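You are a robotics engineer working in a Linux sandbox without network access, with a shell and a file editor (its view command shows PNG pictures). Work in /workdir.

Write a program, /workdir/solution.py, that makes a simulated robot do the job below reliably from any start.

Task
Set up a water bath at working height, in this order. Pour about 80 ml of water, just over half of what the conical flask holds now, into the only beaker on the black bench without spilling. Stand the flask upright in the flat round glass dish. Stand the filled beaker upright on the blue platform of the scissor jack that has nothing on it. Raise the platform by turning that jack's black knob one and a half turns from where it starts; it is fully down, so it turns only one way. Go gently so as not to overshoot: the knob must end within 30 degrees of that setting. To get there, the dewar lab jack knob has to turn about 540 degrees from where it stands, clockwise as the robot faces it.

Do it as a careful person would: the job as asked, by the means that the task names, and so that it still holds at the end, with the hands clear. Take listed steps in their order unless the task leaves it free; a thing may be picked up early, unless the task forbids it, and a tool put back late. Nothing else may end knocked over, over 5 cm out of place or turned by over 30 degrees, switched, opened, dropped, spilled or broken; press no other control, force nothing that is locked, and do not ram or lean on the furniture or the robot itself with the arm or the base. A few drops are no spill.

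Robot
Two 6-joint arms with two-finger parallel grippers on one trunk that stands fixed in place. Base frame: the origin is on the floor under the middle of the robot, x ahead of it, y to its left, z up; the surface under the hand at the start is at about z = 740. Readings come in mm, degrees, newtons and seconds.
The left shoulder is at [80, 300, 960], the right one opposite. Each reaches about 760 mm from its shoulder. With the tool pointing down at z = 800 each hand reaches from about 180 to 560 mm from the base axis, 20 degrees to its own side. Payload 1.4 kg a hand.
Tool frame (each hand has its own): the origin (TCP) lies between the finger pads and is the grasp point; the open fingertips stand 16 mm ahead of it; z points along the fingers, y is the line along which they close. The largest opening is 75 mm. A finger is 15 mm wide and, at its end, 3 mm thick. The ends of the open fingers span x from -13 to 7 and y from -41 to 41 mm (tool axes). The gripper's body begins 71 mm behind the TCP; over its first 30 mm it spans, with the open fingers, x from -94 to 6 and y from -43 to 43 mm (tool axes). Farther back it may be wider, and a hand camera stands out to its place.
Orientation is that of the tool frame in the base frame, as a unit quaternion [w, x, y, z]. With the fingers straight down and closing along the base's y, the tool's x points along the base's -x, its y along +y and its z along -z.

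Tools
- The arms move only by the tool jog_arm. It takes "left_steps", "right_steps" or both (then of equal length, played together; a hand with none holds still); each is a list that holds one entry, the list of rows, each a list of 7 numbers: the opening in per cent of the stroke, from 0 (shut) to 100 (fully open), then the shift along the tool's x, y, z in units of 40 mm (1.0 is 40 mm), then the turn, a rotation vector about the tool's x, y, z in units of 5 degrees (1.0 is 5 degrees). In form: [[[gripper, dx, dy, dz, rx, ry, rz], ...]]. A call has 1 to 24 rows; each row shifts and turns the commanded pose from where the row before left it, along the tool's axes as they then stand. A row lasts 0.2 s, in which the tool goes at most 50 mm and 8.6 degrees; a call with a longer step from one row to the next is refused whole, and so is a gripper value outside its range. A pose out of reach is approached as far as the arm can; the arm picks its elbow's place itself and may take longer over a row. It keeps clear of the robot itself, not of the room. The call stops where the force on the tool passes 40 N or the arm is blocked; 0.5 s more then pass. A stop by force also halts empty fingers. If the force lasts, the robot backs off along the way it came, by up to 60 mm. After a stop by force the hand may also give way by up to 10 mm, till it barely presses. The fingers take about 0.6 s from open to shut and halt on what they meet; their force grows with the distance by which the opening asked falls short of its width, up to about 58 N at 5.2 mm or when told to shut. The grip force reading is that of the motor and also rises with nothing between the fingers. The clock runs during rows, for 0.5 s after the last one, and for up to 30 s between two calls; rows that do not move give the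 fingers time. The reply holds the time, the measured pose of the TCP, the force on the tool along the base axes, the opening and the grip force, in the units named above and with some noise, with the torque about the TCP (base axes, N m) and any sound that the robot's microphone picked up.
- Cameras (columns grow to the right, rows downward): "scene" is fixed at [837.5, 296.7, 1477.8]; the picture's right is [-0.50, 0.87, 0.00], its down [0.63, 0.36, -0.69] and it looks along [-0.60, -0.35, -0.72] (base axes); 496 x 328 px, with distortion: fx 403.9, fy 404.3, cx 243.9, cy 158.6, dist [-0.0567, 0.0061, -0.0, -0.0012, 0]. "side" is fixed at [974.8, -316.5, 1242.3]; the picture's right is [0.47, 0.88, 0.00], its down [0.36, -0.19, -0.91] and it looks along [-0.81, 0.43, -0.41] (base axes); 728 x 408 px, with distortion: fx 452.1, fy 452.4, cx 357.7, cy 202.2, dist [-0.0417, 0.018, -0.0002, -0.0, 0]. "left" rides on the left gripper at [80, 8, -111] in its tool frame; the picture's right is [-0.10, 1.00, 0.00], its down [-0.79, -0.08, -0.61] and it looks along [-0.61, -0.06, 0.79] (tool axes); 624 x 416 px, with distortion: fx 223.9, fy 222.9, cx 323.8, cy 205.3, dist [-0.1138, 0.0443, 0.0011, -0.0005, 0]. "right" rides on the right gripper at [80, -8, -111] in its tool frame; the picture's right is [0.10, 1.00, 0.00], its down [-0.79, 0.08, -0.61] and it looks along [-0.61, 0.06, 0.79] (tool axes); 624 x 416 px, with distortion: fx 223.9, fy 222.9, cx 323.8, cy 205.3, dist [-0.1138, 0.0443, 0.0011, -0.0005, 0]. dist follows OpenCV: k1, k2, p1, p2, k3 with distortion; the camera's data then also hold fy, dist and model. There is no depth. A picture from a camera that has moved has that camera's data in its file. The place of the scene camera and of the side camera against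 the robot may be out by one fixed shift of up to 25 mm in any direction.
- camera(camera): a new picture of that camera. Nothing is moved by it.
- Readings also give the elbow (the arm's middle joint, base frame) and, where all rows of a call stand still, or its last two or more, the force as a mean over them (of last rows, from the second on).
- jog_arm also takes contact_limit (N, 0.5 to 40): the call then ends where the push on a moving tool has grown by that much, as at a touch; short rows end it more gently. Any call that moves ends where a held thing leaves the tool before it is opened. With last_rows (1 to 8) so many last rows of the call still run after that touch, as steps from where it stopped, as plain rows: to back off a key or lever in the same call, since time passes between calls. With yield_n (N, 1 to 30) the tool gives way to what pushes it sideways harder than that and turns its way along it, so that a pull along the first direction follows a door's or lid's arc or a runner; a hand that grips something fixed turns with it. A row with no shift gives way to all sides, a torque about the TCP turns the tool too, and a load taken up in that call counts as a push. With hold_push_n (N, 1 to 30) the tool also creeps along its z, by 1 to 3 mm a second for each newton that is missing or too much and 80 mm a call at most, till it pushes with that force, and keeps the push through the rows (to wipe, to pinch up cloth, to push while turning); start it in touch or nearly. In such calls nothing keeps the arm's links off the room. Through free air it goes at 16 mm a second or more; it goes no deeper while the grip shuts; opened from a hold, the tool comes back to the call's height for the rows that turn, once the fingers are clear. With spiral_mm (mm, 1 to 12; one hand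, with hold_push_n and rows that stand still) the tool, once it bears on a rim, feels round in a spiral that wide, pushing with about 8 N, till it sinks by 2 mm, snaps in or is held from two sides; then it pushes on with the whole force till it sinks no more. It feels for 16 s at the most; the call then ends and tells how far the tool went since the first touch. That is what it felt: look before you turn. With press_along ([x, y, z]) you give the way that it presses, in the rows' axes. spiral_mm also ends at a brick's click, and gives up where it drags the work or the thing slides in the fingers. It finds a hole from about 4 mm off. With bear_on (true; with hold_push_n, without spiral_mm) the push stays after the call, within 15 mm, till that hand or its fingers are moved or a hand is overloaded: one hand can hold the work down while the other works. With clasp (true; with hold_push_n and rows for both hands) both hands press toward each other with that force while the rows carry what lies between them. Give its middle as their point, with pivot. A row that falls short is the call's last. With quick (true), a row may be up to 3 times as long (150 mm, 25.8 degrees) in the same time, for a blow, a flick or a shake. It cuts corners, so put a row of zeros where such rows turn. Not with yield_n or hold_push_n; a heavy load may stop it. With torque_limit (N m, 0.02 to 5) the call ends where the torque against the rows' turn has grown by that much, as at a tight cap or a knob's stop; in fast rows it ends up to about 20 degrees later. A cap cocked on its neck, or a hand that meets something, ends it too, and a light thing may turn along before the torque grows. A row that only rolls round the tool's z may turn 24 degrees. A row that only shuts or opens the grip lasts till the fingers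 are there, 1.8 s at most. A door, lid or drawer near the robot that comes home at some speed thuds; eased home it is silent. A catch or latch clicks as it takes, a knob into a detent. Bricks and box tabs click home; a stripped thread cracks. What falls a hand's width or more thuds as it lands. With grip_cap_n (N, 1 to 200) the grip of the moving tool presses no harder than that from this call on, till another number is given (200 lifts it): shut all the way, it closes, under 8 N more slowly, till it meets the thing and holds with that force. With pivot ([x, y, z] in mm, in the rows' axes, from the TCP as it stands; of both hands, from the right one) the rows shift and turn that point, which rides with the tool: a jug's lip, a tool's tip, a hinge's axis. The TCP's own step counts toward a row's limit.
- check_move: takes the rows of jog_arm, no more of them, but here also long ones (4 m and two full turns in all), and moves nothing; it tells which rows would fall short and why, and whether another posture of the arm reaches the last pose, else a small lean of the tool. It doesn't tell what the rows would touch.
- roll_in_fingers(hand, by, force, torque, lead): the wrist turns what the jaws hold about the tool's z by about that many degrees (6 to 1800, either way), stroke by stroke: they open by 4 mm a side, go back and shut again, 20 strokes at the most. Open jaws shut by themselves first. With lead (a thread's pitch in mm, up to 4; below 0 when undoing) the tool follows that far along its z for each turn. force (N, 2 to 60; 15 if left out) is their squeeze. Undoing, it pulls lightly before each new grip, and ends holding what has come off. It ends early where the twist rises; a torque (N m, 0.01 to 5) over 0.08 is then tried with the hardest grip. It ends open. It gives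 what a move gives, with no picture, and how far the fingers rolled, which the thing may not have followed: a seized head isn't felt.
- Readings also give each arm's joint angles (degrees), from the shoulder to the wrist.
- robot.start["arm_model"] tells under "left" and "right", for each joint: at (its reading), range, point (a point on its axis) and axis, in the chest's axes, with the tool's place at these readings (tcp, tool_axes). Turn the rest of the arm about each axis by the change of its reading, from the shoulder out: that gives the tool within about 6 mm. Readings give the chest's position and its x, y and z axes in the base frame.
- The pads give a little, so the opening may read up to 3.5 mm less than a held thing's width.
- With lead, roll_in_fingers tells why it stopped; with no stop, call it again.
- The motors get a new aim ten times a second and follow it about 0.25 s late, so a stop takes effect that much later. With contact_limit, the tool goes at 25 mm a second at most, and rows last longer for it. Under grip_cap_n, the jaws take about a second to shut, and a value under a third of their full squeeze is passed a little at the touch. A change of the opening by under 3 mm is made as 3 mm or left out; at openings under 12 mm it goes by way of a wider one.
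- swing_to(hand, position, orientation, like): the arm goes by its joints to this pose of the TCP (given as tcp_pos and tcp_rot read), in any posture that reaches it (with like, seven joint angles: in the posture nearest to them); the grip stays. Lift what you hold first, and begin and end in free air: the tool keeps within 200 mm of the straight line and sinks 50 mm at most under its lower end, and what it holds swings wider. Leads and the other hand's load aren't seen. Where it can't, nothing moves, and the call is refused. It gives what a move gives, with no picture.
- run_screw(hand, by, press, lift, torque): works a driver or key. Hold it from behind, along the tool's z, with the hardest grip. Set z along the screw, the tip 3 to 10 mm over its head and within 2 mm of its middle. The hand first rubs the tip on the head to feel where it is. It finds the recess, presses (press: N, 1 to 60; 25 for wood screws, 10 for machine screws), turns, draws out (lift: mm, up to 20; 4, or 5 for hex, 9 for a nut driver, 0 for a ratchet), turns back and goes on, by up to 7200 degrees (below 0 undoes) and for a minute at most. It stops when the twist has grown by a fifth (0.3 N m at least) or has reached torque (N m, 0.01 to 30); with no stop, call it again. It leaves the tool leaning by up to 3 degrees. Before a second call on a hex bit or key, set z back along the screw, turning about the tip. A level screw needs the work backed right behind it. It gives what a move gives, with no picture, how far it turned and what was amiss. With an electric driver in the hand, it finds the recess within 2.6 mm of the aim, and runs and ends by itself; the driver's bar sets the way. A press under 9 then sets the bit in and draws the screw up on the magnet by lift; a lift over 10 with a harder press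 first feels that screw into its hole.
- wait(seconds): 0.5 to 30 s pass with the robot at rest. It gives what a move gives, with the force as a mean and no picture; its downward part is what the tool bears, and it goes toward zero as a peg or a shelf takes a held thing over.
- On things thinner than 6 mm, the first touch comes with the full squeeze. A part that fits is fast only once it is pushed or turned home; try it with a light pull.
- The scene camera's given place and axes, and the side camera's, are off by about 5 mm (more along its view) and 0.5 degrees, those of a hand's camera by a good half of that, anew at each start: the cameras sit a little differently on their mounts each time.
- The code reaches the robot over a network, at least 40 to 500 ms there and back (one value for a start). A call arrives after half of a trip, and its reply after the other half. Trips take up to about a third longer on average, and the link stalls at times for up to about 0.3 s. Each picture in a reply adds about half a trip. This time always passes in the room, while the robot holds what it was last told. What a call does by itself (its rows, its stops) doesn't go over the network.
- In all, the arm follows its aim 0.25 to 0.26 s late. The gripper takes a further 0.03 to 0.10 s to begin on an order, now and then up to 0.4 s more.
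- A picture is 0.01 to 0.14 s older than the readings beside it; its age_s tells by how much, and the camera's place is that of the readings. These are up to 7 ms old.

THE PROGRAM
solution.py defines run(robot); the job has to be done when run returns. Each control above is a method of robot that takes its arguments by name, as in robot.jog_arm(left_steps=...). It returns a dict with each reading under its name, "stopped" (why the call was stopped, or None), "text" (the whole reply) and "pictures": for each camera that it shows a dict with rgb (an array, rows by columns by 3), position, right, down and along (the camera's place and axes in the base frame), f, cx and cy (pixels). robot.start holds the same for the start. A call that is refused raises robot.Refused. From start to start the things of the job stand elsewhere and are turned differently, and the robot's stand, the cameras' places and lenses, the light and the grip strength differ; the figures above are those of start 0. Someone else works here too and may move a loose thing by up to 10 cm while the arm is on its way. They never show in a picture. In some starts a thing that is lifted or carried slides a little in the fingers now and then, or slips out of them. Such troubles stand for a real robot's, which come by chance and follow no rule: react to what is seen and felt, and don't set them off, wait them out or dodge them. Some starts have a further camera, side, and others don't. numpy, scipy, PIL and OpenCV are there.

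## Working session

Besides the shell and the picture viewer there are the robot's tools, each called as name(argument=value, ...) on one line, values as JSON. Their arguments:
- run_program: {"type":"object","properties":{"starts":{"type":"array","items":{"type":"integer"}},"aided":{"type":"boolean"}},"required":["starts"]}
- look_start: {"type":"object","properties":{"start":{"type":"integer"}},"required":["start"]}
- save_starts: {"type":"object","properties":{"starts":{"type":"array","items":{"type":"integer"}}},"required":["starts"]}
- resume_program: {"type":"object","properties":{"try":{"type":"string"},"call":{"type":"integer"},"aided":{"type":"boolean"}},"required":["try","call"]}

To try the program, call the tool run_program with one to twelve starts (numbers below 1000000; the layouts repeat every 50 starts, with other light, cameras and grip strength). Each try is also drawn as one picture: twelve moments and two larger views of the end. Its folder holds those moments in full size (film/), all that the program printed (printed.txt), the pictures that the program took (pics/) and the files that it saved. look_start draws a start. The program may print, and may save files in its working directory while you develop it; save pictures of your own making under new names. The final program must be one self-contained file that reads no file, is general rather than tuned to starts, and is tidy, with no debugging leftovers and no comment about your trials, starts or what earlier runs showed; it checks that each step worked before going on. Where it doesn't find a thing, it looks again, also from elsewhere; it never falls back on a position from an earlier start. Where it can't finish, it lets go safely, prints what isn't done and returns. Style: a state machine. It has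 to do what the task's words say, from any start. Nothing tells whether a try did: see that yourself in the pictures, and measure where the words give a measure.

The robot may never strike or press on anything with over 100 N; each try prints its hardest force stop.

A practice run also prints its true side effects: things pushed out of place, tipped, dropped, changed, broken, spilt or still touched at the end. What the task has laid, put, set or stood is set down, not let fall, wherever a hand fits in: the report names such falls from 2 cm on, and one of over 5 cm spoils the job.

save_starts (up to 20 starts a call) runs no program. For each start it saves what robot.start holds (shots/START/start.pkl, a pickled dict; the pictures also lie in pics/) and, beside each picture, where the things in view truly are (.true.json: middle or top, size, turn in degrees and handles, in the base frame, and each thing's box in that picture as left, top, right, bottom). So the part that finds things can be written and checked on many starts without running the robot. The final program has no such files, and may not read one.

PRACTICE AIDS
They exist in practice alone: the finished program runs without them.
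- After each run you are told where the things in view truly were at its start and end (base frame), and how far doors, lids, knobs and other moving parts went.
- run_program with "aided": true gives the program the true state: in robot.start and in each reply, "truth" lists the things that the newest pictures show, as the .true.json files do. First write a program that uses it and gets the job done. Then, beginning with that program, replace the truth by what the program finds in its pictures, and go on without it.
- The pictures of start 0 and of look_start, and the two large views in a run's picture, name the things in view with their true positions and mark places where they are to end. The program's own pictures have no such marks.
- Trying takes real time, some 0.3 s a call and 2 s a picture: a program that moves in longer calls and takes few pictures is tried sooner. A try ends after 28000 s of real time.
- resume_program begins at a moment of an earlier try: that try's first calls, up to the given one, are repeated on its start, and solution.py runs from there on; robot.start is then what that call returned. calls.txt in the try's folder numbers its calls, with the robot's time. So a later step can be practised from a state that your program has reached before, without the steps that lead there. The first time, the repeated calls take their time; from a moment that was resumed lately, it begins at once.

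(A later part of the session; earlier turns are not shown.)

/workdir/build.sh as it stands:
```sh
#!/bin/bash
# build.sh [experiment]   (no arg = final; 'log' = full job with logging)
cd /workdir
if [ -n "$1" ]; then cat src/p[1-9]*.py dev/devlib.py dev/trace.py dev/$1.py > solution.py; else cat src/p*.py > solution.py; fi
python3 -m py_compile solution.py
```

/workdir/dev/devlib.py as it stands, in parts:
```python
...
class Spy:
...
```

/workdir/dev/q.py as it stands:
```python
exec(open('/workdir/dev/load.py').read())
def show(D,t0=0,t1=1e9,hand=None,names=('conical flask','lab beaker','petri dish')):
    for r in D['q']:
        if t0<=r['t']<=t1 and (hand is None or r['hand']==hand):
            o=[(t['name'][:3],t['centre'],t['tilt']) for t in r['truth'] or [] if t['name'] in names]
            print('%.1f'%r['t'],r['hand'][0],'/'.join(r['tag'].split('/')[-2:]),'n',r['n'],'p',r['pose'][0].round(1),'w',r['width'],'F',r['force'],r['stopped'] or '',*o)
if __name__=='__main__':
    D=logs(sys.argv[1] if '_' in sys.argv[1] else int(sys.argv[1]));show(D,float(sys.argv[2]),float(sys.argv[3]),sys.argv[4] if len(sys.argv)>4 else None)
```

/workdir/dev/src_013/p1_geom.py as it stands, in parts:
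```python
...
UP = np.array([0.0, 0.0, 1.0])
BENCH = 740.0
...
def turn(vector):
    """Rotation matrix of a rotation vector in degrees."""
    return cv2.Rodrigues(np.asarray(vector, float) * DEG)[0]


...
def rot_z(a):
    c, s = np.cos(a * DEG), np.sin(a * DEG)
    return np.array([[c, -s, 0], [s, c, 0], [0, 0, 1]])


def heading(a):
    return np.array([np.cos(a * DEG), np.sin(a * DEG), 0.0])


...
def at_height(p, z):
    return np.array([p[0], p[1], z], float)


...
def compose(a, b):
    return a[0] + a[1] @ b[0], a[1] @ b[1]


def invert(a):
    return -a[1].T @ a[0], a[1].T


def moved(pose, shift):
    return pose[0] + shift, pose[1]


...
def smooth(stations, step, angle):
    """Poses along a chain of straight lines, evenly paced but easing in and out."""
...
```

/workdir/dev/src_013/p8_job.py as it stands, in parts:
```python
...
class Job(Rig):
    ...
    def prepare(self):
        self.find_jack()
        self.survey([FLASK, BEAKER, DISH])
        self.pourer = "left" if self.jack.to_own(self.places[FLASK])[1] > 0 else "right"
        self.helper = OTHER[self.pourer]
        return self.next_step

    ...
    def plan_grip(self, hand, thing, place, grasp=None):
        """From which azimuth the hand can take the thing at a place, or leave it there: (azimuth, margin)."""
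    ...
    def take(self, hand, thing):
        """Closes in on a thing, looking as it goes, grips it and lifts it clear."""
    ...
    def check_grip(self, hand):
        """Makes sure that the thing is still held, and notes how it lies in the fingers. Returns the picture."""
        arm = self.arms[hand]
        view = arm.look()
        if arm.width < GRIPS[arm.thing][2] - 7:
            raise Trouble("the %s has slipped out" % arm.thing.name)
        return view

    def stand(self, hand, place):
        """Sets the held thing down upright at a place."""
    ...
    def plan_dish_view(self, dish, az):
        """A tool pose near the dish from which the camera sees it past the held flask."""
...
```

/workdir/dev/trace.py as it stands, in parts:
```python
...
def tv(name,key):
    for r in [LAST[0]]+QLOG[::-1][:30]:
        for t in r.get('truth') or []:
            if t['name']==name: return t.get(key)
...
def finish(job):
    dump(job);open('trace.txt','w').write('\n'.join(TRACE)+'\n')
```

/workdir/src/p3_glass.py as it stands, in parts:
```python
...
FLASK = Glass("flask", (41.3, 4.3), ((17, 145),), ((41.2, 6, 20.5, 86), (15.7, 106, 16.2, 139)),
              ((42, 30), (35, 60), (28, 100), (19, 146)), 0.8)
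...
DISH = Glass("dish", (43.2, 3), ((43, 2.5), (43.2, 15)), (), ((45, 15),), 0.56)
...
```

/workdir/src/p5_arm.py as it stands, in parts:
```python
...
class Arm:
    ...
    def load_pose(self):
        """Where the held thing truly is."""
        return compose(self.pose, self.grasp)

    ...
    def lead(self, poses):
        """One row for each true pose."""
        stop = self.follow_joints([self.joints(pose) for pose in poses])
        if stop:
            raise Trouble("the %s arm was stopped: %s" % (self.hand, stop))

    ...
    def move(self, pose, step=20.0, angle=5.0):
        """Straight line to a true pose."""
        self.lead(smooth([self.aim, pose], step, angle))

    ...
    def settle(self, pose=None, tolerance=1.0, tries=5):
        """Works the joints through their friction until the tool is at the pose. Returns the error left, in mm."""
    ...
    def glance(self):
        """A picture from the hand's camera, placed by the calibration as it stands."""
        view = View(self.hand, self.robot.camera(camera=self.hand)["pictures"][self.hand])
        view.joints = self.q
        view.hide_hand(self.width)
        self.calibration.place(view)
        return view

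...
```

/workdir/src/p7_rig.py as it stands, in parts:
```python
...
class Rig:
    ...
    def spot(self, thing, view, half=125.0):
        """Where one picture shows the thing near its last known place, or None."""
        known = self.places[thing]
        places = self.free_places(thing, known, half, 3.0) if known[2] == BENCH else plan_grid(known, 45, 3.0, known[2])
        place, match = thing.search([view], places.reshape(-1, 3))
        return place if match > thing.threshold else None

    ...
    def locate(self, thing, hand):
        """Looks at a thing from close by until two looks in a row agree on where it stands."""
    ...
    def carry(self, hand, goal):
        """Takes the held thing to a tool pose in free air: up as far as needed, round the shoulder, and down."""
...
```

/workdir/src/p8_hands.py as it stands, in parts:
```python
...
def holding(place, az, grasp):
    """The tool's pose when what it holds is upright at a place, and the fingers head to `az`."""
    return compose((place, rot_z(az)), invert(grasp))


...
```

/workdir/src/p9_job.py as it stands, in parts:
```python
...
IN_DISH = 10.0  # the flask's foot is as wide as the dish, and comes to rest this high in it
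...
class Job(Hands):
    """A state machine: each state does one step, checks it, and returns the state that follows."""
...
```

View /workdir/v/z.png

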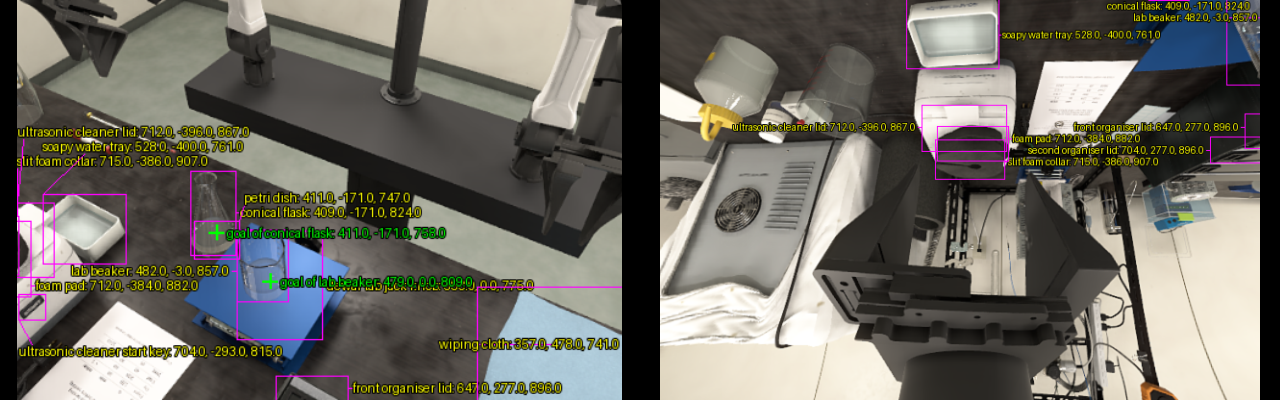

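```bash
cd /workdir
cat > dev/e6.py <<'E'
def run(robot):
    job=JOB[0]=Job(Spy(robot))
    try:
        job.prepare();h=job.pourer;arm=job.arms[h];job.locate(DISH,h)
        def T():
            arm.glance();return np.array(tv('conical flask','centre')),np.array(tv('petri dish','centre'))
        job.take(h,FLASK,55,.26)
        job.carry(h,job.plan_dish_view(h));dish=job.places[DISH]=job.spot(DISH,job.check_grip(h))
        az=job.plan_grip(h,FLASK,dish+IN_DISH*UP,arm.grasp)[0]
        job.carry(h,holding(dish+35*UP,az,arm.grasp));arm.move(holding(dish+22*UP,az,arm.grasp),5);arm.settle()
        f,d=T();off=(arm.load_pose[0]-f)*[1,1,0];print('aim error',(dish-d-off)[:2])
        V={'A':((-7,34,14),(-7,16,14),(6,15.5,14),(7,13,7),(7,11,0),(7,3,0)),
           'B':((-9,34,20),(-9,19,20),(7,18.5,20),(9,14.5,10),(11,11,0),(11,3,0))}
        s=1
        for name,W in V.items():
          for e in ((0,0),(6,0),(-6,0),(0,5),(0,-5),(9,0),(5,-5)):
            f,d0=T();u=az+90*s;aim=at_height(d0+off+e[0]*heading(az)+e[1]*heading(u),BENCH);s=-s
            P=[compose((aim+a*heading(u)+z*UP,turn(t*heading(u+90))@rot_z(az)),invert(arm.grasp)) for a,z,t in W]
            arm.move(P[0],6,3);arm.settle(tries=2);arm.lead(smooth(P[:5],2.5,1.5));f,d=T();m=(f-d)@rot_z(u)
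            arm.move(P[5],2);f,d=T()
            print(name,e,'level',m.round(),'pressed',((f-d)@rot_z(u)).round(),'tilt',tv('conical flask','tilt'),'dish moved',((d-d0)@rot_z(u))[:2].round(),'Fz',arm.force[2],'w',arm.width)
            arm.move(moved(P[4],22*UP),5)
        job.stand(h,arm.taken_from)
    except Exception as e: print(repr(e))
    finally: finish(job)
E
./build.sh e6
```

```text
(no output)
```

run_program(starts=[6,9], aided=true)

```text
start 6: the program ran to its end; ended at 385 s after 215 calls; force stops 0; side effects: dish was pushed out of place; picture: runs/017_start6/film.png
truly, at the start (base frame, mm): conical flask middle [565.0, -274.0, 812.0], turned 3.0 degrees; lab beaker middle [395.0, 240.0, 787.0], turned 136.0 degrees; petri dish middle [347.0, -179.0, 747.0], turned 107.0 degrees; dewar lab jack top top [530.0, 0.0, 796.0], turned -90.0 degrees; dewar lab jack knob middle [433.0, 0.0, 768.0], turned to -0.0 degrees (shut 0.0, open 5040.0); lid middle [590.0, 360.0, 829.0], turned -90.0 degrees; wiping cloth middle [407.0, 478.0, 741.0], its own corners [[284.0, 604.0, 741.0], [280.0, 365.0, 741.0], [521.0, 358.0, 741.0], [526.0, 597.0, 741.0]], 100% lying open; silica sand jar middle [590.0, 360.0, 786.0], turned -90.0 degrees; lid middle [590.0, 440.0, 829.0], turned -90.0 degrees; soapy water tray middle [578.0, -400.0, 761.0], turned -90.0 degrees; silica gel jar middle [590.0, 440.0, 786.0], turned -90.0 degrees; front organiser lid middle [697.0, 277.0, 896.0], turned to -0.0 degrees (shut 0.0, open 100.0); lab thermometer middle [310.0, -550.0, 745.0], turned -90.0 degrees; dewar lab jack thrust collar middle [440.0, 0.0, 768.0], slid to -0.0 (shut -2.0, open 70.0); marker pen middle [380.0, -600.0, 749.0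], turned -90.0 degrees; dewar lab jack upper inner arm middle [498.0, 0.0, 779.0], turned to -0.0 degrees (shut -2.0, open 62.0)
truly, at the end (base frame, mm): conical flask middle [458.0, -281.0, 812.0], turned 15.0 degrees; lab beaker middle [395.0, 240.0, 787.0], turned 136.0 degrees; petri dish middle [376.0, 88.0, 747.0], turned 71.0 degrees; dewar lab jack top top [530.0, 0.0, 796.0], turned -90.0 degrees; dewar lab jack knob middle [433.0, 0.0, 768.0], turned to -0.0 degrees (shut 0.0, open 5040.0); soapy water tray middle [578.0, -400.0, 761.0], turned -90.0 degrees; ultrasonic cleaner start key middle [754.0, -293.0, 815.0], slid to -0.0 (shut 0.0, open 2.0); foam pad middle [762.0, -384.0, 882.0]; slit foam collar middle [765.0, -386.0, 907.0]; ultrasonic cleaner lid middle [762.0, -396.0, 867.0], turned to -0.0 degrees (shut 0.0, open 100.0); dewar lab jack platform middle [530.0, 0.0, 793.0], slid to -0.0 (shut 0.0, open 126.0); ultrasonic cleaner middle [771.0, -394.0, 802.0], turned -91.0 degrees; dewar lab jack upper inner arm middle [498.0, 0.0, 779.0], turned to -0.0 degrees (shut -2.0, open 62.0); dewar lab jack upper outer arm middle [562.0, 0.0, 779.0], turned to -0.0 degrees (shut -2.0, open 62.0); lid middle [590.0, 360.0, 829.0], turned -90.0 degrees; dewar lab jack lower inner arm middle [486.0, 0.0, 764.0], turned to -0.0 degrees (shut -2.0, open 62.0)
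truly, parts that move: dewar lab jack knob turns from 0 (shut) to 5040 (open) degrees: -0 at the start, -0 to -0 on the way, -0 at the end; front organiser lid turns from 0 (shut) to 100 (open) degrees: -0 at the start, -0 to -0 on the way, -0 at the end; dewar lab jack thrust collar slides from -2 (shut) to 70 (open) mm: -0 at the start, -0 to -0 on the way, -0 at the end; dewar lab jack upper inner arm turns from -2 (shut) to 62 (open) degrees: -0 at the start, -0 to -0 on the way, -0 at the end; second organiser lid turns from 0 (shut) to 100 (open) degrees: -0 at the start, -0 to -0 on the way, -0 at the end; dewar lab jack platform slides from 0 (shut) to 126 (open) mm: -0 at the start, -0 to -0 on the way, -0 at the end; dewar lab jack lower inner arm turns from -2 (shut) to 62 (open) degrees: -0 at the start, -0 to -0 on the way, -0 at the end; dewar lab jack upper outer arm turns from -2 (shut) to 62 (open) degrees: -0 at the start, -0 to -0 on the way, -0 at the end
aim error [ 13.91 -84.11]
A (0, 0) level [-79.   9.  70.] pressed [-77.   3.  72.] tilt 13 dish moved [ 70. -12.] Fz 10.7 w 37.0
A (6, 0) level [ 24. -53.  74.] pressed [ 24. -50.  74.] tilt 24 dish moved [-30.  43.] Fz 5.6 w 37.0
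A (-6, 0) level [-16.  46.  74.] pressed [-16.  42.  74.] tilt 32 dish moved [ 3. -8.] Fz 5.9 w 37.0
A (0, 5) level [  5. -47.  74.] pressed [  6. -46.  74.] tilt 33 dish moved [-3. 14.] Fz 4.0 w 37.0
A (0, -5) level [-14.  29.  87.] pressed [-13.  26.  86.] tilt 39 dish moved [0. 0.] Fz 6.1 w 36.8
A (9, 0) level [  5. -44.  73.] pressed [  5. -42.  73.] tilt 35 dish moved [-2. 17.] Fz 3.2 w 36.8
A (5, -5) level [-12.  43.  73.] pressed [-14.  41.  73.] tilt 36 dish moved [ 4. -8.] Fz 4.9 w 36.8
B (0, 0) level [  9. -45.  73.] pressed [  9. -44.  73.] tilt 34 dish moved [-4.  7.] Fz 4.5 w 36.8
B (6, 0) level [-9. 29. 86.] pressed [-7. 26. 86.] tilt 40 dish moved [ 1. -0.] Fz 5.8 w 36.5
B (-6, 0) level [ 11. -47.  73.] pressed [ 11. -47.  73.] tilt 37 dish moved [0. 0.] Fz 2.5 w 36.5
B (0, 5) level [ 2. 44. 74.] pressed [ 3. 42. 73.] tilt 35 dish moved [-0. -6.] Fz 4.3 w 36.5
B (0, -5) level [ 10. -44.  73.] pressed [ 10. -43.  73.] tilt 34 dish moved [-12.   5.] Fz 2.7 w 36.3
B (9, 0) level [-0. 14. 82.] pressed [ 0. 11. 81.] tilt 32 dish moved [1. 1.] Fz 5.2 w 36.3
B (5, -5) level [  5. -40.  73.] pressed [  6. -39.  72.] tilt 38 dish moved [-1.  4.] Fz 3.1 w 36.1

start 9: the program ran to its end; ended at 324 s after 208 calls; force stops 0; side effects: flask is still touched; picture: runs/017_start9/film.png
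truly, at the start (base frame, mm): conical flask middle [627.0, -212.0, 812.0], turned 88.0 degrees; lab beaker middle [416.0, 193.0, 787.0], turned 73.0 degrees; petri dish middle [522.0, -310.0, 747.0], turned -172.0 degrees; dewar lab jack top top [580.0, 0.0, 796.0], turned -90.0 degrees; dewar lab jack knob middle [483.0, 0.0, 768.0], turned to -0.0 degrees (shut 0.0, open 5040.0); wiping cloth middle [457.0, 478.0, 741.0], its own corners [[334.0, 604.0, 741.0], [330.0, 365.0, 741.0], [571.0, 358.0, 741.0], [576.0, 597.0, 741.0]], 100% lying open; lid middle [640.0, 360.0, 829.0], turned -90.0 degrees; silica sand jar middle [640.0, 360.0, 786.0], turned -90.0 degrees; lid middle [640.0, 440.0, 829.0], turned -90.0 degrees; soapy water tray middle [628.0, -400.0, 761.0], turned -90.0 degrees; lab thermometer middle [360.0, -550.0, 745.0], turned -90.0 degrees; silica gel jar middle [640.0, 440.0, 786.0], turned -90.0 degrees; marker pen middle [430.0, -600.0, 749.0], turned -90.0 degrees; dewar lab jack thrust collar middle [490.0, 0.0, 768.0], slid to -0.0 (shut -2.0, open 70.0); front organiser lid middle [747.0, 277.0, 896.0], turned to -0.0 degrees (shut 0.0, open 100.0); dewar lab jack lower inner arm middle [536.0, 0.0, 764.0], turned to -0.0 degrees (shut -2.0, open 62.0)
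truly, at the end (base frame, mm): conical flask middle [571.0, -315.0, 843.0], turned 78.0 degrees; lab beaker middle [416.0, 193.0, 787.0], turned 73.0 degrees; petri dish middle [568.0, -316.0, 747.0], turned -163.0 degrees; dewar lab jack top top [580.0, 0.0, 796.0], turned -90.0 degrees; dewar lab jack knob middle [483.0, 0.0, 768.0], turned to -0.0 degrees (shut 0.0, open 5040.0); soapy water tray middle [642.0, -402.0, 761.0], turned -100.0 degrees; ultrasonic cleaner start key middle [804.0, -293.0, 815.0], slid to -0.0 (shut 0.0, open 2.0); foam pad middle [813.0, -384.0, 882.0]; slit foam collar middle [815.0, -386.0, 907.0]; ultrasonic cleaner lid middle [812.0, -396.0, 867.0], turned to -0.0 degrees (shut 0.0, open 100.0); ultrasonic cleaner middle [821.0, -394.0, 802.0], turned -91.0 degrees; spare lead plug middle [834.0, -258.0, 748.0], turned -90.0 degrees; dewar lab jack platform middle [580.0, 0.0, 793.0], slid to -0.0 (shut 0.0, open 126.0); dewar lab jack upper inner arm middle [548.0, 0.0, 779.0], turned to -0.0 degrees (shut -2.0, open 62.0); lid middle [640.0, 360.0, 829.0], turned -90.0 degrees; dewar lab jack upper outer arm middle [612.0, 0.0, 779.0], turned to -0.0 degrees (shut -2.0, open 62.0)
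truly, parts that move: dewar lab jack knob turns from 0 (shut) to 5040 (open) degrees: -0 at the start, -0 to -0 on the way, -0 at the end; dewar lab jack thrust collar slides from -2 (shut) to 70 (open) mm: -0 at the start, -0 to -0 on the way, -0 at the end; front organiser lid turns from 0 (shut) to 100 (open) degrees: -0 at the start, -0 to -0 on the way, -0 at the end; dewar lab jack lower inner arm turns from -2 (shut) to 62 (open) degrees: -0 at the start, -0 to -0 on the way, -0 at the end; dewar lab jack upper inner arm turns from -2 (shut) to 62 (open) degrees: -0 at the start, -0 to -0 on the way, -0 at the end; dewar lab jack platform slides from 0 (shut) to 126 (open) mm: -0 at the start, -0 to -0 on the way, -0 at the end; dewar lab jack upper outer arm turns from -2 (shut) to 62 (open) degrees: -0 at the start, -0 to -0 on the way, -0 at the end; dewar lab jack lower outer arm turns from -2 (shut) to 62 (open) degrees: -0 at the start, -0 to -0 on the way, -0 at the end
aim error [-0.07 -1.58]
A (0, 0) level [ 0.  0. 77.] pressed [ 0.  0. 77.] tilt 1 dish moved [ 8. -2.] Fz 4.7 w 34.7
A (6, 0) level [-2.  2. 79.] pressed [-2.  3. 79.] tilt 1 dish moved [7. 6.] Fz 4.1 w 34.7
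A (-6, 0) level [-0.  1. 77.] pressed [-1. -0. 77.] tilt 1 dish moved [8. 2.] Fz 4.7 w 34.7
A (0, 5) level [ 1.  0. 77.] pressed [ 0.  0. 77.] tilt 1 dish moved [12.  3.] Fz 3.7 w 34.7
A (0, -5) level [-3. -1. 79.] pressed [-4. -4. 79.] tilt 1 dish moved [ 4. -1.] Fz 2.2 w 34.7
A (9, 0) level [-0.  6. 80.] pressed [-2.  7. 79.] tilt 1 dish moved [8. 6.] Fz 3.3 w 34.7
A (5, -5) level [-1. -0. 77.] pressed [-1. -0. 77.] tilt 1 dish moved [ 5. -7.] Fz 4.8 w 34.7
B (0, 0) level [ 0.  0. 77.] pressed [ 0.  0. 77.] tilt 1 dish moved [8. 1.] Fz 4.1 w 34.7
B (6, 0) level [-2. -4. 79.] pressed [-2. -3. 79.] tilt 1 dish moved [ 10. -11.] Fz 4.3 w 34.7
B (-6, 0) level [ 1. -1. 77.] pressed [ 0.  0. 77.] tilt 1 dish moved [12. -3.] Fz 2.4 w 34.7
B (0, 5) level [ 0.  0. 77.] pressed [-0.  1. 77.] tilt 0 dish moved [12. -4.] Fz 3.1 w 34.7
B (0, -5) level [-2.  1. 79.] pressed [-1.  2. 79.] tilt 1 dish moved [7. 2.] Fz 2.3 w 34.7
B (9, 0) level [-2. -5. 79.] pressed [-3. -5. 79.] tilt 1 dish moved [ 7. -9.] Fz 4.0 w 34.7
B (5, -5) level [-3.  4. 80.] pressed [-4.  4. 79.] tilt 1 dish moved [7. 2.] Fz 3.4 w 34.7
Trouble('there is no free way for the flask')
```

```bash
cd /workdir; cut -c1-170 runs/017_start6/trace.txt | head -20; python3 dev/q.py 017_start6 60 128 right | cut -c1-210 | awk 'NR%2==0'
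```

```text
  61 survey [] -> None {'flask': [568.6, -272.3, 740.0], 'beaker': [402.0, 242.4, 740.0], 'dish': [353.1, -177.3, 740.0]}
61 prepare [] -> next_step 
  67 spot ['dish'] -> [ 352.64 -177.34  740.  ] 
67 locate ['dish', 'right'] -> [ 352.64 -177.34  740.  ] 
    72 spot ['flask'] -> [ 569.64 -273.09  740.  ] 
  87 FIT flask foot shift [ -5.4   0.  -18.9] ddip -4.0 m 0.97 true tilt 1
  87 check_grip ['right'] ->  [(37.0, np.float64(54.7))]
87 take ['right', 'flask', 55] -> None [(37.0, np.float64(54.7))]
94 FIT flask foot shift [ -6.4   0.  -16.4] ddip -4.5 m 0.99 true tilt 1
94 check_grip ['right'] ->  [(37.0, np.float64(54.7))]
94 spot ['dish'] -> [ 351.89 -177.09  740.  ] 
  369 FIT flask foot shift [-23.2   0.   -4.1] ddip -12.3 m 0.65 true tilt 38
  369 check_grip ['right'] ->  [(36.1, np.float64(54.7))]
  385 let_go ['right'] -> None [('conical', [458.0, -281.0, 812.0], 0), ('lab bea', [395.0, 240.0, 787.0], 0), ('petri d', [376.0, 88.0, 747.0], 0)]
385 stand ['right'] -> None 
65.9 r locate n 10 p [ 313.8 -193.8  878.9] w 75.0 F [3.5 1.2 1.5]  ('con', [565.0, -274.0, 812.0], 0) ('lab', [395.0, 240.0, 787.0], 0) ('pet', [347.0, -179.0, 747.0], 0)
68.6 r take n 1 p [ 314.  -193.6  878.6] w 75.0 F [2.87 0.73 0.65]  ('con', [565.0, -274.0, 812.0], 0) ('lab', [395.0, 240.0, 787.0], 0) ('pet', [347.0, -179.0, 747.0], 0)
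72.1 r take/close_in n 2 p [ 524.7 -276.8  915.4] w 75.0 F [-4.88  0.22 -0.55]  ('con', [565.0, -274.0, 812.0], 0) ('lab', [395.0, 240.0, 787.0], 0) ('pet', [347.0, -179.0, 747.0], 0)
75.9 r take/close_in n 2 p [ 544.  -274.   892.8] w 75.0 F [-4.6 -0.6 -0.1]  ('con', [565.0, -274.0, 812.0], 0) ('lab', [395.0, 240.0, 787.0], 0) ('pet', [347.0, -179.0, 747.0], 0)
80.2 r take/close_in n 10 p [ 569.  -272.6  856.3] w 75.0 F [-4.4  0.3  0.3]  ('con', [565.0, -274.0, 812.0], 0) ('lab', [395.0, 240.0, 787.0], 0) ('pet', [347.0, -179.0, 747.0], 0)
83.3 r take n 5 p [ 570.  -273.7  857.3] w 35.1 F [ 3.1  0.4 -1.1]  ('con', [565.0, -273.0, 813.0], 1) ('lab', [395.0, 240.0, 787.0], 0) ('pet', [347.0, -179.0, 747.0], 0)
86.6 r take/check_grip n 2 p [ 568.8 -273.4  883. ] w 37.0 F [-1.02 -0.01 -0.14]  ('con', [560.0, -274.0, 813.0], 1) ('lab', [395.0, 240.0, 787.0], 0) ('pet', [347.0, -179.0, 747.0], 0)
93.5 r check_grip n 2 p [ 366.7 -289.9  884.9] w 37.0 F [-0.14 -0.15 -0.43]  ('con', [359.0, -293.0, 815.0], 1) ('lab', [395.0, 240.0, 787.0], 0) ('pet', [347.0, -179.0, 747.0], 0)
99.2 r  n 6 p [ 351.8 -176.9  881.9] w 37.0 F [-1.6 -1.   4.4]  ('con', [344.0, -181.0, 813.0], 0) ('lab', [395.0, 240.0, 787.0], 0) ('pet', [330.0, -98.0, 747.0], 0)
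101.5 r  n 2 p [ 355.7 -175.   881.5] w 37.0 F [-0.7 -2.   5.8]  ('con', [349.0, -179.0, 813.0], 0) ('lab', [395.0, 240.0, 787.0], 0) ('pet', [330.0, -96.0, 747.0], 0)
103.7 r  n 2 p [ 355.9 -175.3  881.3] w 37.0 F [-1.6 -0.8  5.6]  ('con', [349.0, -179.0, 813.0], 0) ('lab', [395.0, 240.0, 787.0], 0) ('pet', [330.0, -96.0, 747.0], 0)
110.5 r  n 21 p [331.5 -91.4 884.1] w 37.0 F [-1.6 -5.2  0. ]  ('con', [330.0, -119.0, 820.0], 19) ('lab', [395.0, 240.0, 787.0], 0) ('pet', [323.0, -61.0, 747.0], 0)
112.8 r  n 2 p [327.8 -72.7 885. ] w 37.0 F [2.4 1.9 1. ]  ('con', [324.0, -94.0, 819.0], 14) ('lab', [395.0, 240.0, 787.0], 0) ('pet', [314.0, -28.0, 747.0], 0)
122.4 r  n 8 p [358.5 -83.4 883.6] w 37.0 F [-0.4 -4.2 10.7]  ('con', [341.0, -99.0, 819.0], 13) ('lab', [395.0, 240.0, 787.0], 0) ('pet', [314.0, -27.0, 747.0], 0)
```

```bash
cd /workdir; cat build.sh; wc -l src/*.py dev/*.py | tail -60
```

```text
#!/bin/bash
# build.sh [experiment]   (no arg = final; 'log' = full job with logging)
cd /workdir
if [ -n "$1" ]; then cat src/p[1-9]*.py dev/devlib.py dev/trace.py dev/$1.py > solution.py; else cat src/p*.py > solution.py; fi
python3 -m py_compile solution.py
   241 src/p7_rig.py
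   157 src/p8_hands.py
   379 src/p9_job.py
    25 dev/cam.py
    43 dev/devlib.py
    52 dev/devlib_old.py
    78 dev/dry.py
     5 dev/dry_extra.py
    22 dev/e1.py
    15 dev/e2.py
    33 dev/e3.py
    18 dev/e4.py
    16 dev/e5.py
    25 dev/e6.py
    10 dev/e7.py
     8 dev/f1.py
     7 dev/g1.py
    47 dev/jk.py
    18 dev/k1.py
     6 dev/k2.py
    29 dev/k3.py
    73 dev/kin.py
    43 dev/load.py
     4 dev/log.py
     8 dev/q.py
     7 dev/s.py
    15 dev/slip.py
    13 dev/t1.py
    10 dev/t10.py
    20 dev/t11.py
     9 dev/t12.py
    38 dev/t13.py
    14 dev/t14.py
    19 dev/t15.py
     7 dev/t16.py
    19 dev/t17.py
    28 dev/t18.py
     7 dev/t19.py
     8 dev/t2.py
    17 dev/t20.py
    13 dev/t21.py
    10 dev/t22.py
    24 dev/t23.py
     8 dev/t24.py
    12 dev/t25.py
    12 dev/t26.py
    21 dev/t27.py
    18 dev/t28.py
    17 dev/t29.py
    12 dev/t3.py
    18 dev/t30.py
    39 dev/t4.py
    23 dev/t5.py
    31 dev/t6.py
    18 dev/t7.py
    25 dev/t8.py
     6 dev/t9.py
    40 dev/trace.py
    13 dev/z.py
  2847 total
```

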